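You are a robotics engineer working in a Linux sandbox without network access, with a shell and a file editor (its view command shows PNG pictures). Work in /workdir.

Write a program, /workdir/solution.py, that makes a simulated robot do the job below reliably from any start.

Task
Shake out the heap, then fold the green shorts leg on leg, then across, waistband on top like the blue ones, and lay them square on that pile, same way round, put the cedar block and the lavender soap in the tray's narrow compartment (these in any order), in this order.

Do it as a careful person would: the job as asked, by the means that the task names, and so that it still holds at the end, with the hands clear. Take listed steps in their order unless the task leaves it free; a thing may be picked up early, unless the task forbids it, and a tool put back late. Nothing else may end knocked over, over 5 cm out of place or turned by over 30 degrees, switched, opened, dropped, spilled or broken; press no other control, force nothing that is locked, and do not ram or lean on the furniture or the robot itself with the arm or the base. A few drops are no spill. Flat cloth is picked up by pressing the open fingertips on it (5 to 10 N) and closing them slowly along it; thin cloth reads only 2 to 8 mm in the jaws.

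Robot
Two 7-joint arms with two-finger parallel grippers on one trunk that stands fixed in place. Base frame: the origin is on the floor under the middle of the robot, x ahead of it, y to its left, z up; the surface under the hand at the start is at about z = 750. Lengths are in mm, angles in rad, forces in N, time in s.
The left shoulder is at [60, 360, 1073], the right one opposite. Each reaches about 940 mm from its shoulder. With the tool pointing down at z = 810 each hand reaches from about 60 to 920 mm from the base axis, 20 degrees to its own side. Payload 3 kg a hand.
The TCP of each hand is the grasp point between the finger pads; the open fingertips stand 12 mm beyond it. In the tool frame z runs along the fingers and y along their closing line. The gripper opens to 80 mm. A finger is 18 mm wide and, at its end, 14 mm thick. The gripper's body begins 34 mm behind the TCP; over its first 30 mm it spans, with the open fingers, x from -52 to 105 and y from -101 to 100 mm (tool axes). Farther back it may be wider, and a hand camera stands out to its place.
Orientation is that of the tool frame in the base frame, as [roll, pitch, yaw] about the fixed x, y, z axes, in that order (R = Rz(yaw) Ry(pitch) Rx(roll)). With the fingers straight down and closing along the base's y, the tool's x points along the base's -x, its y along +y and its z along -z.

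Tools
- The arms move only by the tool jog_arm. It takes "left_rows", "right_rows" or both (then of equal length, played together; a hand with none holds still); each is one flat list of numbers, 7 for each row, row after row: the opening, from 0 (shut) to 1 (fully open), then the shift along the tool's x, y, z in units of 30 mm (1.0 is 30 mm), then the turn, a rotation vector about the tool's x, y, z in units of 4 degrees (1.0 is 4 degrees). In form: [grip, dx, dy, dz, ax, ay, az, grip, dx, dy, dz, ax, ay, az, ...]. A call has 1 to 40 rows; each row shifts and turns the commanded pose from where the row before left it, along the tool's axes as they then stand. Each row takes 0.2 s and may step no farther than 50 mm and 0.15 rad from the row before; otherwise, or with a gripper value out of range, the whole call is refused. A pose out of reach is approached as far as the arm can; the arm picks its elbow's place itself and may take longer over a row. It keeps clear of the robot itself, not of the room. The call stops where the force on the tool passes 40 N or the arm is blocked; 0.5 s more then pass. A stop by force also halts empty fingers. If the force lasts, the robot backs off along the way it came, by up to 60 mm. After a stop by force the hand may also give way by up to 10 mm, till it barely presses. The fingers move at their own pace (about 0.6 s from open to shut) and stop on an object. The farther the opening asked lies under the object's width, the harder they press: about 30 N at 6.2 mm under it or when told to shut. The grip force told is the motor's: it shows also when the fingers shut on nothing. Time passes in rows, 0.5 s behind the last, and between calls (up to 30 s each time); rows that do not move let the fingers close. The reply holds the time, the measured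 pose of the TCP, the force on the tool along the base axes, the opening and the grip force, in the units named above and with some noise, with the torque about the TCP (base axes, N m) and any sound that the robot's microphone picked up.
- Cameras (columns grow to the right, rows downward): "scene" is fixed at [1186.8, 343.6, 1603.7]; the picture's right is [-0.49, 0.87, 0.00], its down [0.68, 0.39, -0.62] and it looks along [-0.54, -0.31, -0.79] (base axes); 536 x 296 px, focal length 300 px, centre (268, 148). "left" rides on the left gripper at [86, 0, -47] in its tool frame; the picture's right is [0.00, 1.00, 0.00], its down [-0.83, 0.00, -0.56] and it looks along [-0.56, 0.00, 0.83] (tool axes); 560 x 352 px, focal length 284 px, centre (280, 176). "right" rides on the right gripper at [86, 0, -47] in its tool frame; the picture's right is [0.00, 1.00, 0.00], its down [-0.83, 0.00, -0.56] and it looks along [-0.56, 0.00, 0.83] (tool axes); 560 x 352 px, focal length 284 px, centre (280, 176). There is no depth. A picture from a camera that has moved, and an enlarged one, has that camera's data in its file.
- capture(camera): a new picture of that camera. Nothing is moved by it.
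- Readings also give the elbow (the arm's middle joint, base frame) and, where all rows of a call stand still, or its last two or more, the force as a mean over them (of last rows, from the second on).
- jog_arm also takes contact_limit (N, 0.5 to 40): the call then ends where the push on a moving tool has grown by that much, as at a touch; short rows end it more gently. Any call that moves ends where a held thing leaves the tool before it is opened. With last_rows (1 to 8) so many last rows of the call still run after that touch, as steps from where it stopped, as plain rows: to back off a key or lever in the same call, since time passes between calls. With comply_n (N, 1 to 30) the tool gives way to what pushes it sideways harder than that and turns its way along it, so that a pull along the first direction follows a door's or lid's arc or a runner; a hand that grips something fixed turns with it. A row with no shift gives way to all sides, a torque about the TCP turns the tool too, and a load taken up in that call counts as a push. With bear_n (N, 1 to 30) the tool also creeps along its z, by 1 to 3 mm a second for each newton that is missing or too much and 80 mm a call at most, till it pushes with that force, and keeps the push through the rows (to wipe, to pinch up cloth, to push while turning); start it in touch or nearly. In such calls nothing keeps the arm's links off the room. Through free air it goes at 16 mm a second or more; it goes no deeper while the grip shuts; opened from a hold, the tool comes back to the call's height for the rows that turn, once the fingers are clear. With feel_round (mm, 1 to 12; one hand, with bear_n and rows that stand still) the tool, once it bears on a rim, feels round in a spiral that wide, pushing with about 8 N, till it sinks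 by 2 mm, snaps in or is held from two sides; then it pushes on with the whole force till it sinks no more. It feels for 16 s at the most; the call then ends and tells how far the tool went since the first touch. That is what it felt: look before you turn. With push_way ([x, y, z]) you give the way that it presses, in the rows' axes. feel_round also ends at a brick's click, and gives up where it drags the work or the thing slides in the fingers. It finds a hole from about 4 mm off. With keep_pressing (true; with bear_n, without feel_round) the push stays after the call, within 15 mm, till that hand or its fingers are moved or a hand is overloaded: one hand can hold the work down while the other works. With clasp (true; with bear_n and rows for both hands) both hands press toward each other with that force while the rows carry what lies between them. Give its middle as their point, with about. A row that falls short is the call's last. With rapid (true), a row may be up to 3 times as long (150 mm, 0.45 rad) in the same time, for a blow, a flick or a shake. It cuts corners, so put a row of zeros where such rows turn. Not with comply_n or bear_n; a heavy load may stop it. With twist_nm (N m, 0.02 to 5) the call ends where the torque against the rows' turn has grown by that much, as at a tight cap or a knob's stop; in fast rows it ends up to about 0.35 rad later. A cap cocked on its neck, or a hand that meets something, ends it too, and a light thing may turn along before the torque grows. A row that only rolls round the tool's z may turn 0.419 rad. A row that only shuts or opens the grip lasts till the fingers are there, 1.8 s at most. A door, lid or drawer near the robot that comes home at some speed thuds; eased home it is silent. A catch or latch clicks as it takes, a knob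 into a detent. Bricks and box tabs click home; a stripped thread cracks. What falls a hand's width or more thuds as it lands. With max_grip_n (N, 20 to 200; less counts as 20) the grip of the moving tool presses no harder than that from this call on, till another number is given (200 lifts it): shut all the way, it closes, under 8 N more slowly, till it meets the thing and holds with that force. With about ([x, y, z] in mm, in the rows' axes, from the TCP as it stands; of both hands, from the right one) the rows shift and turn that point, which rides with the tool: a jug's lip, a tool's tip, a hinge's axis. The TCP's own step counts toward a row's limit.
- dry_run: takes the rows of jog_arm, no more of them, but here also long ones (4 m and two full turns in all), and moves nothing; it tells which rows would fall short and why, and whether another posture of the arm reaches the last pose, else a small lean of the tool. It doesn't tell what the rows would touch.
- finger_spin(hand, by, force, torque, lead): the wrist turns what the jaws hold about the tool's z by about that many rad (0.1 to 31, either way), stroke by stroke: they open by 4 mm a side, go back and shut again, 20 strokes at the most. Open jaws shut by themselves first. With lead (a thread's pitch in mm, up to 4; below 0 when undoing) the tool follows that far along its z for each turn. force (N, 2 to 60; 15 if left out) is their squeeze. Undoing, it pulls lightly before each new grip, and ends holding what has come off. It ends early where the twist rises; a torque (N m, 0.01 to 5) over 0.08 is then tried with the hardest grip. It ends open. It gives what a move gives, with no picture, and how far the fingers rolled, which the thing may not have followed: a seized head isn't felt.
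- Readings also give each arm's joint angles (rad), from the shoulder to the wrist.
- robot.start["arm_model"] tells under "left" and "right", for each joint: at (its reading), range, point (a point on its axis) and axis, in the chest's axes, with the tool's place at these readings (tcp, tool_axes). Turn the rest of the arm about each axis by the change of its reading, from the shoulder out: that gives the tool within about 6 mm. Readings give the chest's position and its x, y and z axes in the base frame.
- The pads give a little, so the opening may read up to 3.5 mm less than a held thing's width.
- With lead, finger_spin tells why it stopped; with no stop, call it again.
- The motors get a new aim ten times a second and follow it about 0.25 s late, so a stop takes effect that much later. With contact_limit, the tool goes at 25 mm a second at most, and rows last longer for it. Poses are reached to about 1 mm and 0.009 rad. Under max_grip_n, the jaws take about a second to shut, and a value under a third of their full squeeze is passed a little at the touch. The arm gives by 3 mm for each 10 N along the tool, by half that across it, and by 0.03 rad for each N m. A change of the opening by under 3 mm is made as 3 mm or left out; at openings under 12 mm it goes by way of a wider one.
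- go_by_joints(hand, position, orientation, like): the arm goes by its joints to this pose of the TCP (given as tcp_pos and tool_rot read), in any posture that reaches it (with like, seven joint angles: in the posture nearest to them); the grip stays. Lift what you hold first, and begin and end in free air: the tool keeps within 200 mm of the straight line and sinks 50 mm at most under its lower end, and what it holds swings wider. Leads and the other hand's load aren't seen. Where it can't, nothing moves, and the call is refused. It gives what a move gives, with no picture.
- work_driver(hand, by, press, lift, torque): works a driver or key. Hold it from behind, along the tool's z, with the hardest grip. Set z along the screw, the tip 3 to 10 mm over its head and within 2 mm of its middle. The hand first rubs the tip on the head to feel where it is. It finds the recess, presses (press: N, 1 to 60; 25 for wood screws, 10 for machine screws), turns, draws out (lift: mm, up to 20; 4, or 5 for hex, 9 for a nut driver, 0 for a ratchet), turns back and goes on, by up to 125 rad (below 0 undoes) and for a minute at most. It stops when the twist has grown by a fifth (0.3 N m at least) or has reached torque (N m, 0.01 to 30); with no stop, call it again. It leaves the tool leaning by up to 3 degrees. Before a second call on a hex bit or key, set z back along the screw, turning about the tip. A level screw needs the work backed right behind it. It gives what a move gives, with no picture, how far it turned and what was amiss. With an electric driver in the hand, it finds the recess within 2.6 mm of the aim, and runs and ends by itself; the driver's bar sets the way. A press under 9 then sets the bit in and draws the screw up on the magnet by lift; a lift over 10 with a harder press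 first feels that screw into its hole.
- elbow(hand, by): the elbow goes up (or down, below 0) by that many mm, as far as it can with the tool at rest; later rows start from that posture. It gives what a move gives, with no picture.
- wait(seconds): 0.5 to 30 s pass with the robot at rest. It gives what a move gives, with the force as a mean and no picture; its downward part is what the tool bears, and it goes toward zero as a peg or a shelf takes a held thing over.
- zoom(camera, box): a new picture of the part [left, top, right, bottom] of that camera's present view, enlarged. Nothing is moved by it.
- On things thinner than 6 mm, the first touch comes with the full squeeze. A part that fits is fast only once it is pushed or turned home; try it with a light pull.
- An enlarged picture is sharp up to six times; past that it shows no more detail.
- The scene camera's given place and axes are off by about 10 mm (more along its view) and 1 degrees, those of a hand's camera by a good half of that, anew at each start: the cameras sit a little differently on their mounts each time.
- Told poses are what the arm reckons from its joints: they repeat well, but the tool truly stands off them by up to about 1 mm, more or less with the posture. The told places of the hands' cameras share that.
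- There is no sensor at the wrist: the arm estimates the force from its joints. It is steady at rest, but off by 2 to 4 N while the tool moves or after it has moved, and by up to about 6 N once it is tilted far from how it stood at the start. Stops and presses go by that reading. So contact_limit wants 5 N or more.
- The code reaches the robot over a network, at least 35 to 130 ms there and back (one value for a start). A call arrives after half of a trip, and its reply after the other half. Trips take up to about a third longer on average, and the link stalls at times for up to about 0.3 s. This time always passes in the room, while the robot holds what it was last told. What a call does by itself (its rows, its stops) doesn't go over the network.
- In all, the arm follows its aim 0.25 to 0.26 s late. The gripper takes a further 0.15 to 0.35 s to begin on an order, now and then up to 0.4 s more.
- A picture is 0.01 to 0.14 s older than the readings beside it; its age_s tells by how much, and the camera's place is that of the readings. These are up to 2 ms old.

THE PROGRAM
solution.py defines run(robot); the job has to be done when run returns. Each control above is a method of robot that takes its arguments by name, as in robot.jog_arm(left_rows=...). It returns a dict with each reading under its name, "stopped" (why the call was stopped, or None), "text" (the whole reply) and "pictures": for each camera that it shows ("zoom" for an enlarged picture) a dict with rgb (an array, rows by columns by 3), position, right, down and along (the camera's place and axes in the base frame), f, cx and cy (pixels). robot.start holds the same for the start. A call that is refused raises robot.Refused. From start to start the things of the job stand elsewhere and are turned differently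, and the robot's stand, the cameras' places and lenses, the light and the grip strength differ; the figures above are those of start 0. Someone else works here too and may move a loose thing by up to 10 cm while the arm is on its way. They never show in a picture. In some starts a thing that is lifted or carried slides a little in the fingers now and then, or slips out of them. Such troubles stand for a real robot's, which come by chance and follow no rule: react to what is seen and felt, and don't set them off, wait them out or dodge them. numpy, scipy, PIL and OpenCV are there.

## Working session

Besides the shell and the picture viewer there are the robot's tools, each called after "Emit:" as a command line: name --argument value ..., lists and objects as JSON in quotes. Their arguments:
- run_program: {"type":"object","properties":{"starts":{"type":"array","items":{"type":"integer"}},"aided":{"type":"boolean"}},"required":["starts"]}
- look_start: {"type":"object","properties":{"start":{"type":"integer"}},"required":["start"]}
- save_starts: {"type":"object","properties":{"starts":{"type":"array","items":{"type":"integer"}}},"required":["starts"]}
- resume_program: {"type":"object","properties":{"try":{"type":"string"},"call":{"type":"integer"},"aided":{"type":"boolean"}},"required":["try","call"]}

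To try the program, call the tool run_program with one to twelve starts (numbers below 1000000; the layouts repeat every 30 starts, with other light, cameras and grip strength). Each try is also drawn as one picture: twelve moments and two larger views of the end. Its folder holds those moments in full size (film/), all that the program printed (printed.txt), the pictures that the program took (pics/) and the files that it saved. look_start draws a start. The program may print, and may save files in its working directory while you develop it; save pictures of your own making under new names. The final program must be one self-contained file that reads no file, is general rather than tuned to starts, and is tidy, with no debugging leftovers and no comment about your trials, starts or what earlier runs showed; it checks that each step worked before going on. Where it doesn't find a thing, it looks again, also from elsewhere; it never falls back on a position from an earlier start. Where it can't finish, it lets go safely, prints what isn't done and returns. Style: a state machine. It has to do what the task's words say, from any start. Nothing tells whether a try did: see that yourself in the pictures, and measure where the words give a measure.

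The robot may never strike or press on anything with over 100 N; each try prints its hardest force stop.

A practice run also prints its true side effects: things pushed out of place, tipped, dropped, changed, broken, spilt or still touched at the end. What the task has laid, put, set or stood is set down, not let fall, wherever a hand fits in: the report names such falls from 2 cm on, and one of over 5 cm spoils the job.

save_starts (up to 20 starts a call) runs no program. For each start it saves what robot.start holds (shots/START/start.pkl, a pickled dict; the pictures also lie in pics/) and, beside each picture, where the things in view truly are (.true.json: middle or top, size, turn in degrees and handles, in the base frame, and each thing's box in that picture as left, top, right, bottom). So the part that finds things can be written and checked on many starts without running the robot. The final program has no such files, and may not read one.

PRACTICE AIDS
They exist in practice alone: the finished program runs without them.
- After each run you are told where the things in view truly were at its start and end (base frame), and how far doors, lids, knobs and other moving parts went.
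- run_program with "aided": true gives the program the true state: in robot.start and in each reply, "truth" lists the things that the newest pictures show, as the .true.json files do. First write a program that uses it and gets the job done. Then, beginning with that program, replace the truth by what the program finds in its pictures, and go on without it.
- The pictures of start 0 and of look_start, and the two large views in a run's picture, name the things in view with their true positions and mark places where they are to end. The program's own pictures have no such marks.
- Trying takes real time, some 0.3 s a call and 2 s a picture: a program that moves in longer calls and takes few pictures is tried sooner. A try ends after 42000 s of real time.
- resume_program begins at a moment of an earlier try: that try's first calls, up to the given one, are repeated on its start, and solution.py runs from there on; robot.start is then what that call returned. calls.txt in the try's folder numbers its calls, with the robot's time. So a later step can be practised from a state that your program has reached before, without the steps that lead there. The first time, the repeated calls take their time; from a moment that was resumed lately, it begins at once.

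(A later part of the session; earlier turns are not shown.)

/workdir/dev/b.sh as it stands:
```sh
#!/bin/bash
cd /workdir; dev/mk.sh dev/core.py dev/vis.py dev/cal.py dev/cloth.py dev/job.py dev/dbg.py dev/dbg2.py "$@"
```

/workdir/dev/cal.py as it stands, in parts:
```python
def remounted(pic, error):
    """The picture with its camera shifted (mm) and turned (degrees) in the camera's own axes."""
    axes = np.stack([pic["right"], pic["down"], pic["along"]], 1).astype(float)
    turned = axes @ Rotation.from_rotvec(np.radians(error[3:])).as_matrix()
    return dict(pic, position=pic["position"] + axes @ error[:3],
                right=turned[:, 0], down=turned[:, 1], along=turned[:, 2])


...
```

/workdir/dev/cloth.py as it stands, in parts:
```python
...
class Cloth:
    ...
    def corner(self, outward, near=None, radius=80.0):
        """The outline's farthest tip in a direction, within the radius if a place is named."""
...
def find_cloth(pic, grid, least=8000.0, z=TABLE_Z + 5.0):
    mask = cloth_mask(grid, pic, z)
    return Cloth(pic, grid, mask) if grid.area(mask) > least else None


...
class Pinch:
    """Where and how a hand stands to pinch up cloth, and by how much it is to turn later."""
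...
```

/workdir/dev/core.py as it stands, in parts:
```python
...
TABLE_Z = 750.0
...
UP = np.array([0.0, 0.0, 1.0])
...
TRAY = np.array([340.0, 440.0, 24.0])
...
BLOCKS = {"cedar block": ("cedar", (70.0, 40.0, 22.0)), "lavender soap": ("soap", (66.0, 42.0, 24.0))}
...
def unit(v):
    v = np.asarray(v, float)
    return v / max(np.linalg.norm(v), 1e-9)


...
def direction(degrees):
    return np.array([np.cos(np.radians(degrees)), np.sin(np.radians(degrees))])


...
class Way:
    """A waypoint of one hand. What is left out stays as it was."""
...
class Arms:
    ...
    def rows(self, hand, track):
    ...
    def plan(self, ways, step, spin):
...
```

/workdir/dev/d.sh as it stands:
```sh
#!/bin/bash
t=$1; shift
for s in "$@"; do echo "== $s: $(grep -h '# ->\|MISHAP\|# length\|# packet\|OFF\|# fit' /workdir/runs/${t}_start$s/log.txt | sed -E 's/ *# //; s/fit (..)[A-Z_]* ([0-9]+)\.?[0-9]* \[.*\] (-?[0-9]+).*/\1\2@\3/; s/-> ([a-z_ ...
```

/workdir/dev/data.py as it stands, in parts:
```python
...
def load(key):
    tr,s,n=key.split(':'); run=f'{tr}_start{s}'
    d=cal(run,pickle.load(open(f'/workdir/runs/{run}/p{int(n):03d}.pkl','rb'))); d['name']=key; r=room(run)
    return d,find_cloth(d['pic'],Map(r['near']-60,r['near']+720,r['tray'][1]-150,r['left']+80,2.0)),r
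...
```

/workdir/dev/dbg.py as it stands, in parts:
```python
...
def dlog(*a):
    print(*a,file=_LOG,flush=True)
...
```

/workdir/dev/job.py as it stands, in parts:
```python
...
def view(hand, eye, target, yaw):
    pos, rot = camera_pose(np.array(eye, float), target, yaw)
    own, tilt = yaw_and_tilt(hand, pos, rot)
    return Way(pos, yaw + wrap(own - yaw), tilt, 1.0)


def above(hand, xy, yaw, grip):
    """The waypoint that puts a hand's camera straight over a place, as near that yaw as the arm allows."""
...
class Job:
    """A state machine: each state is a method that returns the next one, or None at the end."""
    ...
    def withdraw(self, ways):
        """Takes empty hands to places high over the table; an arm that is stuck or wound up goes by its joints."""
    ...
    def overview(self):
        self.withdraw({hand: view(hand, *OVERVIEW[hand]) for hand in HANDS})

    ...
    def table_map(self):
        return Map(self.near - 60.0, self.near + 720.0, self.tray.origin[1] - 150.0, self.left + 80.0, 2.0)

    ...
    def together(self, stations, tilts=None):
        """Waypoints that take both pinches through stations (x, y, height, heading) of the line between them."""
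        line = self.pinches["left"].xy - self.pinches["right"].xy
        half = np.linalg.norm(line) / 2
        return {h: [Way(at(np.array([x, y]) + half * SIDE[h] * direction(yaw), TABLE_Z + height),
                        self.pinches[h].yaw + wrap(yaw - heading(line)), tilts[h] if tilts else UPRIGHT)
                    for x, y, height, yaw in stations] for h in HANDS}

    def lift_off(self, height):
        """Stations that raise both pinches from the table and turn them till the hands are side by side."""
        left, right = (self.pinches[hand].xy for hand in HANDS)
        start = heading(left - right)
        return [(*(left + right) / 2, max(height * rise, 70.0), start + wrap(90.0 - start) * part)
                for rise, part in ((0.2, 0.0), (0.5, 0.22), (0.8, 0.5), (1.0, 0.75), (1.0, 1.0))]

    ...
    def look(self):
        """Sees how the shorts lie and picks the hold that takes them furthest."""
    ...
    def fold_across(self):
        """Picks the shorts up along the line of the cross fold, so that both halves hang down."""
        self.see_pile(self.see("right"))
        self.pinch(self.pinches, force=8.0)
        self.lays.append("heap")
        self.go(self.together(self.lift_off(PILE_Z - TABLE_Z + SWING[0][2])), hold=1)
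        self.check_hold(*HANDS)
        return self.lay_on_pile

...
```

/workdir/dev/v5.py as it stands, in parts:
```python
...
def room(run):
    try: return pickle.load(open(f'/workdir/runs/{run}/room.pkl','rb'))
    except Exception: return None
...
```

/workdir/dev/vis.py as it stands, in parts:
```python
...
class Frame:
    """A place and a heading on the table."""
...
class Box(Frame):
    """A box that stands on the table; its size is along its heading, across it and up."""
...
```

```bash
cd /workdir; ls runs/025_start53 | head; cut -c1-520 runs/025_start53/log.txt | tail -32; dev/d.sh 026 60 61 62 63 65 69 72 74 77 79 83 87 | cut -c1-1100
```

```text
calls.txt
film
film.png
log.txt
pics
printed.txt
solution.py
[1 1.2s 1r] dry L(452 190 1264) g80.0 f(0 -1 0) R(534 -339 1126) g80.0 f(2 -2 -4) | 580 108 751 / 600 1 751 / 611 -11 783 / 520 65 752 / 660 -13 807 0.22 854.0 
[2 4.1s 4r] dry L(720 130 1262) g80.0 f(-0 0 0) R(534 -340 1126) g80.0 f(-1 -1 -0) | 580 108 751 / 600 1 751 / 611 -11 783 / 520 65 752 / 660 -13 807 0.22 854.0 
dict_keys(['stopped', 'text', 'left hand would fall short', 'right hand would fall short', 'truth', 'pictures'])
860 140 180.0 0.0 [(-180, array([20.,  0.])), (0, array([0., 0.]))] 7 left hand would fall short: row 7 (row 7: the arm would meet the other arm; short by 31.0 mm and 0.0 rad; another posture of the arm reaches the last pose) / right hand would fall short: row 6, 7 (row 6: the arm would meet the other arm; short by 31.0 mm and 0.017 rad; another posture of the arm reach
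860 140 180.0 180.0 [(-180, array([20.,  0.])), (0, array([0., 0.]))] 7 left hand would fall short: row 7 (row 7: the arm would meet the other arm; short by 31.0 mm and 0.0 rad; another posture of the arm reaches the last pose) / right hand would fall short: row 6, 7 (row 6: the arm would meet the other arm; short by 31.0 mm and 0.017 rad; another posture of the arm reach
860 140 0.0 0.0 [(-180, array([20.,  0.])), (0, array([0., 0.]))] 7 left hand would fall short: row 7 (row 7: the arm would meet the other arm; short by 31.0 mm and 0.0 rad; another posture of the arm reaches the last pose) / right hand would fall short: row 6, 7 (row 6: the arm would meet the other arm; short by 31.0 mm and 0.017 rad; another posture of the arm reach
860 140 0.0 180.0 [(-180, array([20.,  0.])), (0, array([0., 0.]))] 7 left hand would fall short: row 7 (row 7: the arm would meet the other arm; short by 31.0 mm and 0.0 rad; another posture of the arm reaches the last pose) / right hand would fall short: row 6, 7 (row 6: the arm would meet the other arm; short by 31.0 mm and 0.017 rad; another posture of the arm reach
830 140 180.0 0.0 [(-180, array([10.,  0.])), (0, array([0., 0.]))] 7 every row is in reach
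830 140 180.0 180.0 [(-180, array([10.,  0.])), (0, array([0., 0.]))] 7 every row is in reach
830 140 0.0 0.0 [(0, array([10., -0.])), (0, array([0., 0.]))] 12 every row is in reach
830 140 0.0 180.0 [(0, array([10., -0.])), (0, array([0., 0.]))] 12 every row is in reach
800 140 180.0 0.0 [(-180, array([-0., -0.])), (0, array([0., 0.]))] 7 every row is in reach
800 140 180.0 180.0 [(-180, array([-0., -0.])), (0, array([0., 0.]))] 7 every row is in reach
800 140 0.0 0.0 [(0, array([0., 0.])), (0, array([0., 0.]))] 12 every row is in reach
800 140 0.0 180.0 [(0, array([0., 0.])), (0, array([0., 0.]))] 12 every row is in reach
775 140 180.0 0.0 [(-180, array([-0.,  0.])), (0, array([0., 0.]))] 7 every row is in reach
775 140 180.0 180.0 [(-180, array([-0.,  0.])), (0, array([0., 0.]))] 7 every row is in reach
775 140 0.0 0.0 [(0, array([0., 0.])), (0, array([0., 0.]))] 12 every row is in reach
775 140 0.0 180.0 [(0, array([0., 0.])), (0, array([0., 0.]))] 12 every row is in reach
830 175 180.0 0.0 [(-180, array([5., 0.])), (0, array([0., 0.]))] 7 every row is in reach
830 175 180.0 180.0 [(-180, array([5., 0.])), (0, array([0., 0.]))] 7 every row is in reach
830 175 0.0 0.0 [(0, array([5., 0.])), (0, array([0., 0.]))] 12 every row is in reach
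830 175 0.0 180.0 [(0, array([5., 0.])), (0, array([0., 0.]))] 12 every row is in reach
860 175 180.0 0.0 [(-180, array([15., -0.])), (0, array([0., 0.]))] 7 left hand would fall short: row 7 (row 7: the arm would meet the other arm; short by 64.0 mm and 0.0 rad; another posture of the arm reaches the last pose) / right hand would fall short: row 6, 7 (row 6: the arm would meet the other arm; short by 9.0 mm and 0.0 rad; another posture of the arm reaches 
860 175 180.0 180.0 [(-180, array([15., -0.])), (0, array([0., 0.]))] 7 left hand would fall short: row 7 (row 7: the arm would meet the other arm; short by 64.0 mm and 0.0 rad; another posture of the arm reaches the last pose) / right hand would fall short: row 6, 7 (row 6: the arm would meet the other arm; short by 9.0 mm and 0.0 rad; another posture of the arm reaches 
860 175 0.0 0.0 [(-180, array([15., -0.])), (0, array([0., 0.]))] 7 left hand would fall short: row 7 (row 7: the arm would meet the other arm; short by 64.0 mm and 0.0 rad; another posture of the arm reaches the last pose) / right hand would fall short: row 6, 7 (row 6: the arm would meet the other arm; short by 9.0 mm and 0.0 rad; another posture of the arm reaches 
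860 175 0.0 180.0 [(-180, array([15., -0.])), (0, array([0., 0.]))] 7 left hand would fall short: row 7 (row 7: the arm would meet the other arm; short by 64.0 mm and 0.0 rad; another posture of the arm reaches the last pose) / right hand would fall short: row 6, 7 (row 6: the arm would meet the other arm; short by 9.0 mm and 0.0 rad; another posture of the arm reaches 
== 60: >lift_heap ; len556 len635 FL53@54 TU45@53 ST40@165 >hems; FL25@83 TU26@83 ST13@85 >hems; MISHAP the cloth is not in the fingers FL24@83 TU26@82 ST13@84 >hems; MISHAP the cloth is not in the fingers >lift_heap ; len650 FL57@-48 TU49@-48 ST42@-162 >hems; FL62@-167 TU50@-158 ST53@-171 >hems; >lift_heap ; len627 len583 len622 FL67@-39 TU57@-142 ST53@-177 >hems; >lift_heap ; len601 len667 FL42@-177 TU36@-172 ST31@-174 >hems; FL34@174 TU22@178 ST19@175 >hems; FL25@179 TU27@-177 ST8@-179 >waist; MISHAP spread a move was stopped >lift_heap ; len616 len582 len558 len627 
== 61: >lift_heap ; len525 len639 FL25@178 TU26@179 ST7@179 >waist; FL10@1 TU13@0 >fold_legs ; >check_legs ; LE4@90 >fold_across ; PA3@-0 packet [-283.5 -281.2] [-7.9 -0.3] 67761.0 True 
== 62: >lift_heap ; len569 len600 len596 FL57@157 TU53@137 ST43@165 >hems; FL58@-11 TU50@144 ST45@158 >hems; FL31@-168 TU29@-167 ST12@-171 >waist; FL24@-0 TU12@-1 >hems; FL22@-176 TU21@-172 ST9@-174 >waist; FL18@-2 TU10@-2 >fold_legs ; >check_legs ; LE6@92 >fold_across ; PA6@0 packet [-272.2 -275.2] [3.5 1.1] 65607.75 False >lift_heap ; len576 len611 len584 len616 FL61@-53 TU52@-144 ST45@-161 >hems; FL26@-76 TU23@-76 ST14@-75 >waist; OFF MISHAP spread the cloth is not in the fingers FL26@-77 TU23@-77 ST14@-75 >waist; OFF MISHAP spread the cloth is not in the fingers >lift_heap ; len611 len636 FL43@-178 TU36@-74 ST34@-175 >hems; 
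== 63: >lift_heap ; len398 len582 len583 len599 FL53@49 TU41@168 ST37@178 >hems; FL31@90 TU21@-174 ST19@-176 >waist; FL15@0 TU11@1 >fold_legs ; >check_legs ; LE6@92 >fold_across ; PA7@0 packet [-274.4 -277.2] [-1.3 -0.5] 65160.0 False >lift_heap ; len370 len489 len434 len493 OFF FL70@0 TU58@126 ST57@170 >hems; FL53@-177 TU42@-179 ST46@82 >hems; FL40@-170 TU24@-167 ST21@-172 >seam; FL49@-179 TU35@-177 ST38@-175 >lift_heap ; len592 len663 FL21@176 TU31@177 ST5@176 >waist; FL11@0 TU15@0 >fold_legs ; >check_legs ; LE3@88 >fold_across ; PA6@-1 packet [-270.5 -282.5] [17.5 -6.5] 64795.5 False 
== 65: >lift_heap ; len540 len611 len683 FL24@-178 TU26@-179 ST5@-177 >waist; FL20@1 TU4@0 >fold_legs ; >check_legs ; LE8@94 >fold_across ; PA7@0 packet [-277.  -276.6] [0.8 3.9] 68071.5 False >lift_heap ; len474 len594 len596 FL64@39 TU54@47 ST49@160 >hems; MISHAP the corner is no longer there FL64@38 TU54@46 ST48@159 >hems; MISHAP the corner is no longer there >lift_heap ; MISHAP lift_heap the cloth is not in the fingers >lift_heap ; len621 len593 len654 FL42@-162 TU35@-171 ST24@-164 >hems; FL45@-178 TU35@-172 ST34@-175 >hems; FL41@-70 TU30@178 ST27@177 >seam; FL27@87 TU29@81 ST14@87 >hems; MISHAP the cloth is not in the fingers FL26@86 TU29@83 ST13@86 >hems; FL28@176 TU31@177 ST11@178 >waist; FL18@0 TU6@-0 >fold_legs ; >check_legs ; LE5@92 >fold_across ; PA7@-1 packet [-271.1 -273.5] [9.8 0.4] 65209.5 False 
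== 69: >lift_heap ; len548 len652 FL29@173 TU31@168 ST11@172 >waist; FL18@3 TU9@3 >fold_legs ; >check_legs ; LE4@94 >fold_across ; OFF MISHAP fold_across a move was stopped >check_legs ; LE4@94 >fold_across ; PA4@-2 packet [-273.2 -276.8] [4.7 1.8] 67835.25 True 
== 72: >lift_heap ; len458 len593 len637 FL18@-179 TU29@-177 ST5@-179 >waist; FL15@0 TU12@0 >fold_legs ; >check_legs ; LE7@90 >fold_across ; PA4@-0 packet [-280.8 -283.9] [-10.7  -0.6] 66674.25 True 
== 74: >lift_heap ; len532 len682 FL23@174 TU28@177 ST6@176 >waist; FL21@1 TU13@2 >fold_legs ; >check_legs ; LE11@91 >lift_heap ; len485 len496 len648 FL22@178 TU31@176 ST7@178 >waist; FL25@0 TU11@-1 >hems; FL25@-179 TU15@-177 ST16@179 >waist; FL23@4 TU7@3 >fold_legs ; MISHAP fold_legs the cloth is not in the fingers FL26@4 TU11@4 ST33@-91 >waist; FL17@0 TU12@-0 >fold_legs ; MISHAP fold_legs the cloth is not in the fingers FL25@0 TU11@-2 ST31@-0 >hems; FL25@-178 TU20@-176 ST10@-177 >waist; FL17@2 TU4@1 >fold_legs ; >check_legs ; LE5@92 >fold_across ; PA3@1 packet [-278.5 -280. ] [3.  0.7] 68132.25 True MISHAP put_block a move was stopped 
== 77: >lift_heap ; len538 len678 FL23@176 TU28@179 ST5@178 >waist; FL14@5 TU10@4 >fold_legs ; >check_legs ; LE6@93 >fold_across ; PA7@-0 packet [-289.  -275.5] [-20.5  -1. ] 64413.0 False >lift_heap ; len413 len544 len637 FL23@176 TU29@177 ST6@176 >waist; FL11@-2 TU17@-2 >fold_legs ; >check_legs ; LE8@89 >fold_across ; PA7@1 packet [-278.5 -274.5] [-8.5  1.5] 65029.5 False >lift_heap ; len489 len681 FL26@-179 TU30@-178 ST6@-179 >waist; FL11@-0 TU16@-1 >fold_legs ; >check_legs ; LE8@90 >fold_across ; OFF MISHAP fold_across a move was stopped >check_legs ; LE8@90 >fold_across ; OFF MISHAP fold_across a move was stopped OFF >lift_heap ; len527 len512 len517 len478 OFF OFF 
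== 79: >lift_heap ; len470 len588 len642 FL43@-178 TU35@-171 ST30@-175 >hems; FL26@176 TU25@178 ST10@177 >waist; FL15@-0 TU11@-1 >fold_legs ; >check_legs ; LE7@92 >fold_across ; PA6@-6 packet [-266.  -286.8] [11.  -1.8] 66928.5 False >lift_heap ; len493 len434 len533 len586 FL33@158 TU35@156 ST18@162 >hems; FL35@164 TU29@163 ST18@170 >waist; FL19@-6 TU11@-3 >fold_legs ; MISHAP fold_legs a hand did not get over the cloth FL19@-6 TU11@-4 >fold_legs ; OFF MISHAP fold_legs a move was stopped >lift_heap ; len606 len643 FL41@-177 TU34@-172 ST30@-175 >hems; FL32@177 TU21@177 ST15@179 >waist; FL26@-2 TU14@0 >fold_legs ; 
== 83: >lift_heap ; len558 len648 FL32@-176 TU27@178 ST13@-175 >waist; FL22@2 TU12@1 >fold_legs ; >check_legs ; LE8@91 >lift_heap ; len519 len489 len471 len594 FL42@177 TU32@72 ST33@177 >hems; FL23@-179 TU25@-179 ST6@-177 >waist; FL24@1 TU8@3 >fold_legs ; >check_legs ; LE6@93 >fold_across ; PA6@-1 packet [-269.8 -277.5] [ 8.6 -2.3] 64698.75 False >lift_heap ; len594 len649 FL34@-174 TU29@-179 ST15@-173 >waist; FL20@3 TU9@3 >fold_legs ; >check_legs ; LE6@95 >fold_across ; OFF MISHAP fold_across a move was stopped >check_legs ; LE5@95 >fold_across ; OFF MISHAP fold_across a move was stopped >lift_heap ; len524 len495 len481 len590 
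== 87: >lift_heap ; len551 len590 len654 FL20@177 TU31@178 ST5@177 >waist; FL9@4 TU17@3 >fold_legs ; >check_legs ; LE6@89 >fold_across ; PA5@0 packet [-268.8 -283.6] [-4.5 -0. ] 67889.25 True MISHAP take_block the fingers came down on something MISHAP put_block a move was stopped 
```

```bash
cd /workdir; grep -n -B9 -m2 'MISHAP' runs/026_start60/log.txt | cut -c1-330; echo; grep -n -B7 -m3 'MISHAP' runs/026_start65/log.txt | cut -c1-330
```

```text
76-  # fit STRADDLED 13.58 [605.6 408.9] 85.24
77-  # -> take_corners hems ['heap', 'ends', 'hems'] 173892.0
78-[61 137.3s 2538r] take_corners L(392 81 917) g75.8 f(0 -0 0) R(787 -54 917) g76.2 f(-1 -1 -2) | 837 -78 763 / 333 87 625 / 485 452 756 / 825 359 765 / 662 402 752 0.73 785.0 
79-[62] capture left take_corners
80-[63] capture right take_corners
81-  # aim [340.5  39.4] [330.7  44.3] [843.  -81.1] [830.  -79.3]
82-[64 139.3s 2540r] take_corners L(365 69 837) g75.8 f(1 -0 2) R(822 -45 841) g76.2 f(-1 0 1) | 837 -78 763 / 333 87 625 / 485 452 756 / 825 359 765 / 662 402 752 0.73 785.0 
83-[65 140.9s 2547r] take_corners L(365 68 774) g75.8 f(1 2 2) R(816 -43 777) g76.2 f(-0 -2 1) | 839 -76 763 / 333 87 625 / 485 452 756 / 825 359 765 / 662 402 752 0.73 782.0 
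84-[66 148.6s 2641r] take_corners L(366 68 765) g0.0 f(-1 2 7) R(823 -45 768) g4.2 f(-3 1 6) | 853 -56 764 / 331 78 630 / 485 452 756 / 828 357 764 / 662 402 752 0.73 786.0 
85:  # MISHAP take_corners the cloth is not in the fingers
--
93-  # fit STRADDLED 13.51 [607.8 409.5] 84.55
94-  # -> take_corners hems ['heap', 'ends', 'hems'] 173728.0
95-[71 159.0s 2670r] take_corners L(388 80 914) g75.8 f(0 -0 2) R(790 -45 914) g76.2 f(-3 -1 -3) | 852 -63 757 / 333 85 625 / 485 452 756 / 828 357 764 / 662 402 752 0.73 783.0 
96-[72] capture left take_corners
97-[73] capture right take_corners
98-  # aim [338.4  40. ] [330.1  43.2] [849.6 -70.6] [847.5 -68.8]
99-[74 160.3s 2671r] take_corners L(369 74 835) g75.8 f(0 0 3) R(824 -43 837) g76.2 f(-2 -1 1) | 852 -63 757 / 333 85 625 / 485 452 756 / 828 357 764 / 662 402 752 0.73 783.0 
100-[75 162.4s 2681r] take_corners L(369 74 772) g75.8 f(-2 1 4) R(818 -42 772) g76.2 f(-2 -0 1) | 852 -63 757 / 333 85 625 / 485 452 756 / 828 357 764 / 662 402 752 0.73 783.0 
101-[76 170.0s 2777r] take_corners L(370 73 765) g0.6 f(-2 1 7) R(823 -42 765) g4.2 f(-2 -1 7) | 856 -49 762 / 326 76 631 / 485 452 756 / 828 357 764 / 662 402 752 0.73 785.0 
102:  # MISHAP take_corners the cloth is not in the fingers

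192-[155] capture left look
193-  # fit FLAT 64.62 [982.5 384. ] 39.23
194-  # fit TUCKED 54.04 [934.2 424.9] 47.32
195-  # fit STRADDLED 49.02 [540.9 326.2] 160.41
196-  # -> take_corners hems ['heap', 'heap', 'ends'] 93788.0
197-[156 362.9s 4942r] take_corners L(880 418 918) g76.0 f(0 1 1) R(705 28 917) g76.0 f(-2 0 -0) | 830 -90 752 / 843 430 807 / 865 445 802 / 654 169 752 / 779 296 768 0.36 823.0 
198-[157] capture left take_corners
199:  # MISHAP take_corners the corner is no longer there
--
204-[161] capture left look
205-  # fit FLAT 64.25 [985.  380.8] 38.87
206-  # fit TUCKED 54.05 [937.1 423.8] 46.8
207-  # fit STRADDLED 48.4 [543.1 329.3] 159.66
208-  # -> take_corners hems ['heap', 'heap', 'ends'] 94472.0
209-[162 372.9s 4952r] take_corners L(882 423 918) g76.0 f(-1 2 -0) R(707 24 916) g76.0 f(-2 2 -0) | 830 -90 752 / 843 430 807 / 865 445 802 / 654 169 752 / 779 296 768 0.36 823.0 
210-[163] capture left take_corners
211:  # MISHAP take_corners the corner is no longer there
--
214-[166 380.6s 4957r] look L(452 190 1264) g80.0 f(1 1 -2) R(533 -340 1127) g80.0 f(-1 1 0) | 830 -90 752 / 843 430 807 / 865 445 802 / 654 169 752 / 779 296 768 0.36 823.0 
215-  % joints capture [-0.3 -0.3  0.5  1.8  0.2  1.8  0.2] [-0.3 -0.   0.3  1.9  0.   1.6  0. ]
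216-[167] capture left look
217-  # -> lift_heap  ['heap', 'heap', 'ends'] 93892.0
218-[168 383.6s 4961r] lift_heap L(898 435 841) g76.0 f(-1 1 1) R(533 -340 1126) g80.0 f(-2 0 0) | 830 -90 752 / 843 430 807 / 865 445 802 / 654 169 752 / 779 296 768 0.36 823.0 
219-[169 384.9s 4970r] lift_heap L(894 433 775) g76.0 f(-0 1 1) R(533 -339 1126) g80.0 f(-3 1 0) | 830 -90 752 / 849 420 787 / 866 446 796 / 654 169 752 / 779 297 768 0.37 810.0 
220-[170 388.1s 5008r] lift_heap L(900 436 765) g0.0 f(-4 0 5) R(533 -339 1126) g80.0 f(-2 1 0) | 830 -90 752 / 853 412 773 / 876 428 780 / 654 169 752 / 779 297 768 0.36 810.0 
221:  # MISHAP lift_heap the cloth is not in the fingers
```

```bash
cd /workdir; for s in 69 77 83; do echo == $s; grep -n -B3 -m1 'MISHAP fold_across' runs/026_start$s/log.txt | sed -E 's/\|[^|]*\.0 / | /' | cut -c1-520; done; echo; grep -n -B8 -m1 'MISHAP spread' runs/026_start62/log.txt | cut -c1-420;  grep -n -B3 -m1 'MISHAP spread' runs/026_start60/log.txt | cut -c1-420
```

```text
== 69
92-[73 167.9s 2980r] fold_across L(366 151 835) g75.6 f(0 -0 -1) R(665 171 833) g75.9 f(-0 -1 1)  | 
93-[74 169.0s 2982r] fold_across L(407 153 802) g75.6 f(1 0 -1) R(621 168 798) g75.9 f(0 0 1)  | rad)
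94-  # OFF {'left': (array([-3., -1., 28.]), 0.009, array([ 0.04,  0.24,  0.42,  2.68, -0.38,  0.26,  0.88])), 'right': (array([-1., -2., 24.]), 0.002, array([ 0.44,  1.17,  0.55,  1.06, -0.58,  1.06, -2.23]))}
95:  # MISHAP fold_across a move was stopped
== 77
321-[253 643.2s 7725r] fold_across L(364 148 836) g75.9 f(1 -2 -1) R(665 152 833) g75.6 f(-0 2 1)  | 
322-[254 644.6s 7727r] fold_across L(391 149 814) g75.9 f(-1 -0 -1) R(621 151 798) g75.6 f(1 1 0)  | rad)
323-  # OFF {'left': (array([-19.,   0.,  40.]), 0.01, array([ 0.34,  0.16,  0.2 ,  2.73, -0.1 ,  0.26,  0.65])), 'right': (array([-0., -2., 24.]), 0.002, array([ 0.67,  1.03,  0.1 ,  1.18, -0.1 ,  0.94, -2.37]))}
324:  # MISHAP fold_across a move was stopped
== 83
322-[255 642.0s 7665r] fold_across L(415 84 834) g75.7 f(0 1 4) R(714 113 834) g76.0 f(-0 2 1)  | 
323-[256 643.0s 7666r] fold_across L(453 88 805) g75.7 f(2 -2 2) R(670 108 799) g76.0 f(0 1 -1)  | rad)
324-  # OFF {'left': (array([-7., -1., 31.]), 0.006, array([ 0.39,  0.34,  0.19,  2.45, -0.18,  0.36,  0.83])), 'right': (array([-1., -0., 25.]), 0.005, array([ 0.25,  1.22,  0.72,  1.05, -0.77,  1.12, -2.29]))}
325:  # MISHAP fold_across a move was stopped

314-  # OFF {'left': (array([-92.,  48.,  97.]), 0.72, array([ 2.72, -1.1 , -1.69,  1.49, -1.28,  1.56, -0.8 ])), 'right': (array([  1., -99.,  57.]), 0.362, array([ 0.27,  0.26,  0.32,  1.97, -0.2 ,  1.22, -0.27]))}
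315-[246] capture left take_corners
316-[247] capture right take_corners
317-  # aim [836.9  52.7] [836.4  52.4] [509.3 -48.6] [508.5 -44.4]
318-[248 608.4s 7344r] take_corners L(815 71 841) g75.7 f(-0 -1 0) R(516 -21 837) g76.0 f(0 0 2) | 820 407 798 / 336 329 668 / 505 -47 765 / 835 51 758 / 681 17 754 0.7 798.0 
319-[249 609.9s 7349r] take_corners L(812 72 777) g75.7 f(1 1 1) R(516 -21 773) g76.0 f(-0 -0 0) | 820 407 798 / 335 329 668 / 505 -47 764 / 835 51 758 / 681 17 754 0.7 798.0 
320-[250 611.0s 7360r] take_corners L(811 72 774) g75.7 f(0 -1 1) R(515 -20 768) g76.0 f(1 -1 1) | 820 407 798 / 335 329 668 / 504 -46 764 / 835 51 758 / 681 17 754 0.7 798.0 left hand out of reach, approached as far as the arm can: row 2 (row 2: joint 1, 2 at its end (1 is at the shoulder); short by 0.0 mm and 0.0 rad)
321-[251 614.4s 7371r] spread L(533 289 1340) g0.0 f(-2 -1 1) R(530 2 1340) g0.0 f(-0 -1 -0) | 820 407 798 / 335 329 668 / 505 -47 765 / 835 51 758 / 681 17 754 0.7 798.0 
322:  # MISHAP spread the cloth is not in the fingers
360-[276 637.9s 7213r] spread L(531 370 1340) g2.2 f(2 0 1) R(532 25 1339) g5.4 f(0 -0 -2) | 654 440 885 / 755 54 936 / 546 13 1333 / 508 372 1324 / 503 193 1324 0.35 1346.0 
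361-[277 640.7s 7245r] spread L(280 371 1331) g2.6 f(-1 -2 1) R(280 25 1330) g5.4 f(0 1 -2) | 374 444 870 / 391 40 878 / 293 13 1324 / 257 373 1315 / 252 193 1315 0.17 1337.0 
362-[278 645.6s 7301r] spread L(544 373 809) g0.0 f(-0 1 1) R(545 24 808) g5.4 f(-2 -2 -0) | 324 154 331 / 357 -92 528 / 558 12 802 / 343 318 781 / 450 165 798 0.26 815.0 stopped in row 20 (left hand): the held thing left the tool; the commanded pose is now the measured one
363:  # MISHAP spread a move was stopped
```

```bash
cd /workdir; cat > dev/rp.py <<'EOF'
# replays the look decisions of dev runs; collects the chosen pinches and what came of them
import sys,re,pickle,glob,os,numpy as np
src=''.join(open(f'/workdir/dev/{n}.py').read() for n in('core','vis','cal','cloth','job'))
exec(src)
class R:
    class Refused(Exception): pass
    start=pickle.load(open('/workdir/shots/1/start.pkl','rb'))
out=[]
for d in sorted(sum([glob.glob(f'/workdir/runs/{t}_start*') for t in sys.argv[1:]],[])):
    L=open(d+'/log.txt').read().split('\n'); room=pickle.load(open(d+'/room.pkl','rb'))
    cap=None; held=None
    for i,l in enumerate(L):
        m=re.match(r'\[(\d+)\] capture left (look|check_legs)',l)
        if m: cap=int(m[1])
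        m=re.match(r'\[\d+ .*\] spread L\((\S+) (\S+) .*R\((\S+) (\S+) ',l)
        if m: held=np.array(m.groups(),float).reshape(2,2)-[35,0]
        m=re.match(r"  # -> (take_corners|fold_legs|fold_across) (\w*) (\[.*\])",l)
        if not m: continue
        job=Job(R); job.mount={h:np.array(v) for h,v in room['mount'].items()}; job.near=room['near']; job.left=room['left']
        job.tray=Box(room['tray'][:2],room['tray'][2],TRAY); job.pile=Frame(room['pile'][:2],room['pile'][2])
        job.blocks={n:Box(b[:2],b[2],BLOCKS[n][1]) for n,b in room['blocks'].items()}
        job.lays=eval(m[3]); job.held=held; job.arms.reaches=lambda *a:True
        pic=remounted(pickle.load(open(f'{d}/p{cap:03d}.pkl','rb'))['pic'],job.mount['left'])
        job.cloth=find_cloth(pic,job.table_map()); job.see_cloth=lambda far:job.cloth
        nxt=job.look()
        if nxt.__name__=='check_legs': nxt=nxt()
        rest=[]
        for k in L[i+1:]:
            if '# ->' in k or 'lay_on_pile' in k: break
            rest.append(k)
        res=' '.join(re.sub(r'OFF.*','OFF',k.strip()[2:]) for k in rest if 'MISHAP' in k or '# OFF' in k)
        if nxt.__name__!=m[1]: print(d[-11:],cap,'differs',m[1],nxt.__name__,res); continue
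        P=job.pinches
        edge=min(p.xy[0]-45*abs(direction(p.yaw+90)[0])-job.near for p in P.values())
        out.append(dict(run=d[-11:],cap=cap,hold=job.hold,far=job.lays[-1]=='waist',near=job.near,left=job.left,res=res,edge=edge,
            P={h:(p.xy.round(1).tolist(),round(float(p.yaw),1),round(float(p.tilt@direction(p.yaw))),p.opening,p.corner and p.corner.tip.round(1).tolist()) for h,p in P.items()}))
pickle.dump(out,open('/workdir/dev/cases.pkl','wb'))
print(len(out))
for c in sorted(out,key=lambda c:c['edge'])[:24]: print(c['run'],c['cap'],c['hold'],round(c['edge']),[(np.round(v[0]).tolist(),round(v[1])) for v in c['P'].values()],c['res'][:70])
EOF
time python3 dev/rp.py 024 026
```

```text
024_start34 70 differs fold_legs take_corners 
024_start56 161 differs fold_legs take_corners 
159
026_start65 280 hems -6 [([363.0, 45.0], 40), ([853.0, -52.0], 209)] 
026_start60 60 hems -5 [([364.0, 58.0], 39), ([834.0, -52.0], 157)] MISHAP take_corners the cloth is not in the fingers
026_start65 270 hems -3 [([366.0, 45.0], 41), ([856.0, -51.0], 211)] MISHAP take_corners the cloth is not in the fingers
026_start60 70 hems 1 [([369.0, 65.0], 39), ([832.0, -46.0], 156)] MISHAP take_corners the cloth is not in the fingers
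024_start36 61 hems 2 [([369.0, 70.0], 37), ([804.0, -54.0], 51)] 
026_start79 71 waist 4 [([402.0, 388.0], -52), ([373.0, 45.0], 43)] 
024_start55 135 waist 4 [([396.0, 396.0], -50), ([374.0, 54.0], 42)] 
026_start83 143 waist 4 [([424.0, 268.0], -41), ([451.0, -61.0], 50)] 
026_start60 266 waist 4 [([395.0, 362.0], -44), ([374.0, 22.0], 42)] MISHAP spread a move was stopped
024_start53 114 waist 9 [([432.0, 291.0], -44), ([450.0, -41.0], 45)] 
024_start38 54 waist 9 [([414.0, 402.0], -50), ([381.0, 69.0], 41)] 
026_start63 82 waist 13 [([382.0, 330.0], -44), ([423.0, 3.0], 63)] 
026_start62 122 waist 14 [([382.0, 301.0], -39), ([391.0, -29.0], 50)] 
026_start69 43 waist 14 [([406.0, 346.0], -55), ([382.0, 15.0], 42)] 
024_start36 167 waist 15 [([396.0, 375.0], -49), ([387.0, 36.0], 46)] 
026_start74 222 waist 15 [([384.0, 314.0], -39), ([394.0, -11.0], 52)] 
026_start87 54 waist 16 [([410.0, 392.0], -45), ([384.0, 58.0], 38)] 
026_start63 276 waist 17 [([413.0, 391.0], -48), ([382.0, 63.0], 37)] 
026_start74 206 hems 21 [([400.0, 394.0], -42), ([398.0, -62.0], 55)] 
026_start77 43 waist 21 [([408.0, 355.0], -47), ([391.0, 25.0], 42)] 
024_start51 43 waist 21 [([393.0, 352.0], -45), ([406.0, 7.0], 46)] 
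026_start79 283 waist 21 [([399.0, 360.0], -44), ([387.0, 62.0], 38)] 
026_start77 136 waist 22 [([427.0, 378.0], -54), ([388.0, 37.0], 37)] 
026_start74 132 hems 22 [([397.0, 353.0], -52), ([395.0, -58.0], 48)] 
real	0m28.704s
user	0m26.474s
sys	0m0.858s
```

```bash
cd /workdir; cp dev/job.py dev/job_026.py; cp dev/core.py dev/core_026.py; cp dev/cloth.py dev/cloth_026.py
python3 - <<'EOF'
import pickle
C=pickle.load(open('/workdir/dev/cases.pkl','rb'))
def cl(v): return v
cases=[(c['run'][2:3]+c['run'][9:],c['cap'],c['hold'],c['far'],round(float(c['near'])),c['P'],c['res'][:40]) for c in C]
open('/workdir/dev/e17.py','w').write('CASES='+repr(cases)+'''
def dry(A,ways):
    wish=dict(A.wish); T=A.plan(ways,100.,17.); A.wish=wish
    try: r=A.robot.dry_run(**{h+'_rows':A.rows(h,t[:40]) for h,t in T.items()})
    except A.robot.Refused as e: return f'REFUSED {e}'
    return f"n={len(T['left'])} "+('ok' if 'every row' in r['text'] else r['text'].replace('\\n',' / ').replace(' hand would fall short','').replace('the arm would meet the other arm','MEET').replace('another posture of the arm reaches the last pose','OTHER'))
def run(robot):
    job=Job(robot); A=job.arms; A.tag='dry'
    for far in (False,True):
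        job.overview()
        if far: job.withdraw({'left':view('left',[740.,180,1330.],[545.,180,750.],-180.)})
        for name,cap,hold,f,near,P,res in CASES:
            if f!=far: continue
            t0=_time.time()
            for leans in ([(0,0),(10,0),(14,0),(10,5)] if hold=='fold' else [(0,0)]):
                Q={h:Pinch(v[0],v[1],v[2]+k,v[3],TABLE_Z,0.) for (h,v),k in zip(P.items(),leans)}
                mid=np.mean([p.pos for p in Q.values()],0)
                try: ways={h:([above(h,P[h][4],p.yaw,1.0)] if P[h][4] else [])+[Way(p.pos+75*UP+unit(p.pos-mid)*max(150-np.linalg.norm(p.pos-mid),0),p.yaw,p.tilt),Way(p.pos+40*UP),Way(p.pos)] for h,p in Q.items()}
                except Mishap: dlog(name,cap,hold,'no above'); continue
                if hold in('fold','legs'):
                    job.pinches=Q; up=job.together(job.lift_off(343.),{'left':Q['left'].tilt,'right':Q['right'].tilt} if hold=='fold' else None)
                    ways={h:ways[h]+up[h] for h in ways}
                dlog(name,cap,hold,leans,[np.round(p.xy).tolist() for p in Q.values()],f'{_time.time()-t0:.1f}s','[',res,']',dry(A,ways))
''')
EOF
dev/b.sh dev/e17.py
```

```text
(no output)
```

Emit:
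run_program --starts '[1]' --aided true

```text
start 1: the program ran to its end; ended at 24 s after 267 calls; force stops 0; side effects: none; picture: runs/027_start1/film.png
truly, at the start (base frame, mm): green shorts middle [576.0, 117.0, 781.0], its own corners (two of the hem, then the upper outer ends) [[530.0, 158.0, 751.0], [550.0, 50.0, 751.0], [561.0, 39.0, 783.0], [470.0, 115.0, 752.0]], the middle of its top edge [610.0, 37.0, 807.0], 22% lying open; cedar block middle [778.0, -206.0, 761.0], turned -113.0 degrees; tray's narrow compartment top [556.0, -186.0, 756.0], turned -90.0 degrees; lavender soap middle [781.0, -307.0, 762.0], turned -97.0 degrees; folded blue shorts middle [555.0, -400.0, 780.0], turned -90.0 degrees; pine linen tray middle [555.0, -355.0, 762.0], turned -90.0 degrees; folded blue shorts middle [539.0, -412.0, 764.0], turned -91.0 degrees
truly, at the end (base frame, mm): green shorts middle [576.0, 117.0, 781.0], its own corners (two of the hem, then the upper outer ends) [[530.0, 158.0, 751.0], [550.0, 50.0, 751.0], [561.0, 39.0, 783.0], [470.0, 115.0, 752.0]], the middle of its top edge [610.0, 37.0, 807.0], 22% lying open; cedar block middle [778.0, -206.0, 761.0], turned -113.0 degrees; tray's narrow compartment top [556.0, -186.0, 756.0], turned -90.0 degrees; lavender soap middle [781.0, -307.0, 762.0], turned -97.0 degrees; folded blue shorts middle [555.0, -400.0, 780.0], turned -90.0 degrees; folded blue shorts middle [539.0, -412.0, 764.0], turned -91.0 degrees; pine linen tray middle [555.0, -355.0, 762.0], turned -90.0 degrees
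```

```bash
cd /workdir; L=runs/027_start1/log.txt; for k in hems waist seam legs; do echo "$k: total $(grep -c " $k (" $L) ok $(grep " $k (" $L | grep -c ' ok$')"; done; for k in '(0, 0), (0, 0)' ; do :; done; grep -v ' fold ' $L | grep -v '^\[' | grep -v '\[  \] n=[0-9]* ok$' | cut -c1-330; echo; for k in '(0, 0)' '(10, 0)' '(14, 0)' '(10, 5)'; do echo "$k: total $(grep -c "fold $k" $L) ok $(grep "fold $k" $L | grep -c ' ok$')"; done;  grep ' fold ' $L | grep -v '\[  \] n=[0-9]* ok$' | cut -c1-230 | head -40
```

```text
hems: total 34 ok 34
waist: total 47 ok 44
seam: total 3 ok 3
legs: total 40 ok 35
458 71 waist (0, 0) [[838.0, 89.0], [488.0, 47.0]] 0.0s [ OFF OFF MISHAP take_corners a move was s ] n=17 left: row 16, 17 (row 16: joint 1, 2 at its end (1 is at the shoulder); short by 23.0 mm and 0.0 rad; OTHER) / right: row 12, 13 (row 12: MEET; short by 36.0 mm and 0.07 rad; OTHER)
458 83 waist (0, 0) [[838.0, 89.0], [491.0, 45.0]] 0.0s [ OFF OFF MISHAP take_corners a move was s ] n=17 left: row 16, 17 (row 16: joint 1, 2 at its end (1 is at the shoulder); short by 23.0 mm and 0.0 rad; OTHER) / right: row 12, 13 (row 12: MEET; short by 35.0 mm and 0.07 rad; OTHER)
660 60 hems (0, 0) [[364.0, 58.0], [834.0, -52.0]] 0.0s [ MISHAP take_corners the cloth is not in  ] n=14 ok
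660 70 hems (0, 0) [[369.0, 65.0], [832.0, -46.0]] 0.0s [ MISHAP take_corners the cloth is not in  ] n=14 ok
660 266 waist (0, 0) [[395.0, 362.0], [374.0, 22.0]] 0.0s [ MISHAP spread a move was stopped ] n=9 ok
662 244 waist (0, 0) [[818.0, 69.0], [516.0, -24.0]] 0.0s [ OFF MISHAP spread the cloth is not in th ] n=18 left: row 7, 8, 9, 10, 11, 12, 13, 14, 15, 16, 18 (row 7: MEET; short by 20.0 mm and 0.105 rad; OTHER) / right: row 7 (row 7: MEET; short by 13.0 mm and 0.035 rad; OTHER)
662 258 waist (0, 0) [[819.0, 69.0], [516.0, -24.0]] 0.0s [ OFF MISHAP spread the cloth is not in th ] n=18 ok
665 155 hems (0, 0) [[908.0, 440.0], [689.0, 82.0]] 0.0s [ MISHAP take_corners the corner is no lon ] n=15 ok
665 161 hems (0, 0) [[911.0, 445.0], [689.0, 78.0]] 0.0s [ MISHAP take_corners the corner is no lon ] n=15 ok
665 270 hems (0, 0) [[366.0, 45.0], [856.0, -51.0]] 0.0s [ MISHAP take_corners the cloth is not in  ] n=17 ok
453 59 legs (0, 0) [[871.0, 127.0], [574.0, 148.0]] 0.0s [ OFF MISHAP fold_legs a hand did not get  ] n=18 left: row 6, 7 (row 6: MEET; short by 4.0 mm and 0.0 rad; OTHER) / right: row 6, 7 (row 6: MEET; short by 56.0 mm and 0.035 rad; OTHER)
453 68 legs (0, 0) [[871.0, 128.0], [574.0, 148.0]] 0.0s [ OFF MISHAP fold_legs a hand did not get  ] n=18 left: row 6, 7 (row 6: MEET; short by 4.0 mm and 0.0 rad; OTHER) / right: row 6 (row 6: MEET; short by 56.0 mm and 0.035 rad; OTHER)
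453 130 legs (0, 0) [[865.0, 131.0], [563.0, 124.0]] 0.0s [ OFF MISHAP fold_legs a move was stopped ] n=18 left: row 8 (row 8: MEET; short by 21.0 mm and 0.0 rad; OTHER) / right: row 6, 7 (row 6: MEET; short by 11.0 mm and 0.0 rad; OTHER)
674 167 legs (0, 0) [[801.0, 154.0], [501.0, 143.0]] 0.0s [ MISHAP fold_legs the cloth is not in the ] n=17 ok
674 196 legs (0, 0) [[788.0, 126.0], [486.0, 125.0]] 0.0s [ MISHAP fold_legs the cloth is not in the ] n=17 ok
679 214 legs (0, 0) [[807.0, 203.0], [523.0, 241.0]] 0.0s [ MISHAP fold_legs a hand did not get over ] n=18 left: row 9 (row 9: MEET; short by 27.0 mm and 0.0 rad; OTHER) / right: row 8, 9 (row 8: MEET; short by 36.0 mm and 0.0 rad; no clear posture reaches the last pose from here; it does with the tool turned by [0.262, 0.017, 
679 223 legs (0, 0) [[807.0, 202.0], [523.0, 242.0]] 0.0s [ OFF MISHAP fold_legs a move was stopped ] n=18 left: row 9, 10 (row 9: MEET; short by 7.0 mm and 0.0 rad; OTHER) / right: row 7, 8, 9 (row 7: MEET; short by 10.0 mm and 0.0 rad; no clear posture reaches the last pose from here; it does with the tool turned by [0.262, 0.

(0, 0): total 35 ok 16
(10, 0): total 35 ok 35
(14, 0): total 35 ok 35
(10, 5): total 35 ok 35
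436 106 fold (0, 0) [[405.0, 150.0], [617.0, 152.0]] 0.0s [ OFF MISHAP fold_across a move was stoppe ] n=22 ok
436 106 fold (10, 0) [[405.0, 150.0], [617.0, 152.0]] 0.3s [ OFF MISHAP fold_across a move was stoppe ] n=22 ok
436 106 fold (14, 0) [[405.0, 150.0], [617.0, 152.0]] 0.5s [ OFF MISHAP fold_across a move was stoppe ] n=22 ok
436 106 fold (10, 5) [[405.0, 150.0], [617.0, 152.0]] 0.7s [ OFF MISHAP fold_across a move was stoppe ] n=23 ok
437 98 fold (0, 0) [[405.0, 151.0], [617.0, 158.0]] 0.0s [  ] n=23 left: row 13, 14, 15 (row 13: MEET; short by 3.0 mm and 0.0 rad; OTHER)
440 74 fold (0, 0) [[410.0, 153.0], [621.0, 168.0]] 0.0s [  ] n=23 left: row 13, 14 (row 13: MEET; short by 8.0 mm and 0.0 rad; OTHER)
440 160 fold (0, 0) [[406.0, 156.0], [618.0, 164.0]] 0.0s [  ] n=23 left: row 13, 14 (row 13: MEET; short by 3.0 mm and 0.0 rad; OTHER)
446 72 fold (0, 0) [[406.0, 157.0], [617.0, 168.0]] 0.0s [  ] n=23 left: row 13, 14 (row 13: MEET; short by 5.0 mm and 0.0 rad; OTHER)
458 157 fold (0, 0) [[415.0, 153.0], [627.0, 160.0]] 0.0s [  ] n=23 left: row 13, 14 (row 13: MEET; short by 5.0 mm and 0.0 rad; OTHER)
459 74 fold (0, 0) [[416.0, 152.0], [627.0, 167.0]] 0.0s [  ] n=23 left: row 13, 14 (row 13: MEET; short by 9.0 mm and 0.0 rad; OTHER)
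459 172 fold (0, 0) [[403.0, 136.0], [615.0, 148.0]] 0.0s [  ] n=22 left: row 12, 13 (row 12: MEET; short by 6.0 mm and 0.0 rad; OTHER)
662 150 fold (0, 0) [[409.0, 145.0], [621.0, 156.0]] 0.0s [  ] n=23 left: row 13, 14 (row 13: MEET; short by 6.0 mm and 0.0 rad; OTHER)
663 113 fold (0, 0) [[409.0, 140.0], [621.0, 149.0]] 0.0s [  ] n=22 left: row 12, 13 (row 12: MEET; short by 5.0 mm and 0.0 rad; OTHER)
665 85 fold (0, 0) [[408.0, 147.0], [619.0, 163.0]] 0.0s [  ] n=23 left: row 13, 14 (row 13: MEET; short by 7.0 mm and 0.0 rad; OTHER)
665 325 fold (0, 0) [[416.0, 152.0], [627.0, 162.0]] 0.0s [  ] n=23 left: row 13, 14 (row 13: MEET; short by 6.0 mm and 0.0 rad; OTHER)
669 71 fold (0, 0) [[410.0, 154.0], [622.0, 169.0]] 0.0s [ OFF MISHAP fold_across a move was stoppe ] n=23 left: row 13, 14 (row 13: MEET; short by 8.0 mm and 0.0 rad; OTHER)
669 71 fold (10, 0) [[410.0, 154.0], [622.0, 169.0]] 1.2s [ OFF MISHAP fold_across a move was stoppe ] n=23 ok
669 71 fold (14, 0) [[410.0, 154.0], [622.0, 169.0]] 1.5s [ OFF MISHAP fold_across a move was stoppe ] n=23 ok
669 71 fold (10, 5) [[410.0, 154.0], [622.0, 169.0]] 1.8s [ OFF MISHAP fold_across a move was stoppe ] n=23 ok
669 78 fold (0, 0) [[411.0, 154.0], [622.0, 169.0]] 0.0s [  ] n=23 left: row 13, 14 (row 13: MEET; short by 7.0 mm and 0.0 rad; OTHER)
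674 250 fold (0, 0) [[405.0, 149.0], [617.0, 158.0]] 0.0s [  ] n=23 left: row 13, 14 (row 13: MEET; short by 3.0 mm and 0.0 rad; OTHER)
677 71 fold (0, 0) [[406.0, 148.0], [618.0, 159.0]] 0.0s [  ] n=23 left: row 13, 14 (row 13: MEET; short by 5.0 mm and 0.0 rad; OTHER)
677 251 fold (0, 0) [[408.0, 149.0], [620.0, 152.0]] 0.0s [ OFF MISHAP fold_across a move was stoppe ] n=22 ok
677 251 fold (10, 0) [[408.0, 149.0], [620.0, 152.0]] 0.6s [ OFF MISHAP fold_across a move was stoppe ] n=22 ok
677 251 fold (14, 0) [[408.0, 149.0], [620.0, 152.0]] 0.8s [ OFF MISHAP fold_across a move was stoppe ] n=22 ok
677 251 fold (10, 5) [[408.0, 149.0], [620.0, 152.0]] 1.1s [ OFF MISHAP fold_across a move was stoppe ] n=23 ok
677 258 fold (0, 0) [[407.0, 149.0], [619.0, 150.0]] 0.0s [ OFF MISHAP fold_across a move was stoppe ] n=22 ok
677 258 fold (10, 0) [[407.0, 149.0], [619.0, 150.0]] 0.3s [ OFF MISHAP fold_across a move was stoppe ] n=22 ok
677 258 fold (14, 0) [[407.0, 149.0], [619.0, 150.0]] 0.5s [ OFF MISHAP fold_across a move was stoppe ] n=22 ok
677 258 fold (10, 5) [[407.0, 149.0], [619.0, 150.0]] 0.8s [ OFF MISHAP fold_across a move was stoppe ] n=23 ok
679 102 fold (0, 0) [[407.0, 152.0], [619.0, 162.0]] 0.0s [  ] n=23 left: row 13, 14 (row 13: MEET; short by 5.0 mm and 0.0 rad; OTHER)
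683 171 fold (0, 0) [[467.0, 94.0], [678.0, 106.0]] 0.0s [  ] n=23 left: row 13 (row 13: MEET; short by 18.0 mm and 0.0 rad; OTHER)
683 253 fold (0, 0) [[460.0, 89.0], [671.0, 108.0]] 0.0s [ OFF MISHAP fold_across a move was stoppe ] n=23 left: row 13 (row 13: MEET; short by 10.0 mm and 0.0 rad; OTHER)
683 253 fold (10, 0) [[460.0, 89.0], [671.0, 108.0]] 1.0s [ OFF MISHAP fold_across a move was stoppe ] n=23 ok
683 253 fold (14, 0) [[460.0, 89.0], [671.0, 108.0]] 1.3s [ OFF MISHAP fold_across a move was stoppe ] n=23 ok
683 253 fold (10, 5) [[460.0, 89.0], [671.0, 108.0]] 1.5s [ OFF MISHAP fold_across a move was stoppe ] n=23 ok
683 263 fold (0, 0) [[460.0, 88.0], [671.0, 108.0]] 0.0s [ OFF MISHAP fold_across a move was stoppe ] n=23 left: row 13 (row 13: MEET; short by 10.0 mm and 0.0 rad; OTHER)
683 263 fold (10, 0) [[460.0, 88.0], [671.0, 108.0]] 1.1s [ OFF MISHAP fold_across a move was stoppe ] n=23 ok
683 263 fold (14, 0) [[460.0, 88.0], [671.0, 108.0]] 1.3s [ OFF MISHAP fold_across a move was stoppe ] n=23 ok
683 263 fold (10, 5) [[460.0, 88.0], [671.0, 108.0]] 1.6s [ OFF MISHAP fold_across a move was stoppe ] n=23 ok
```

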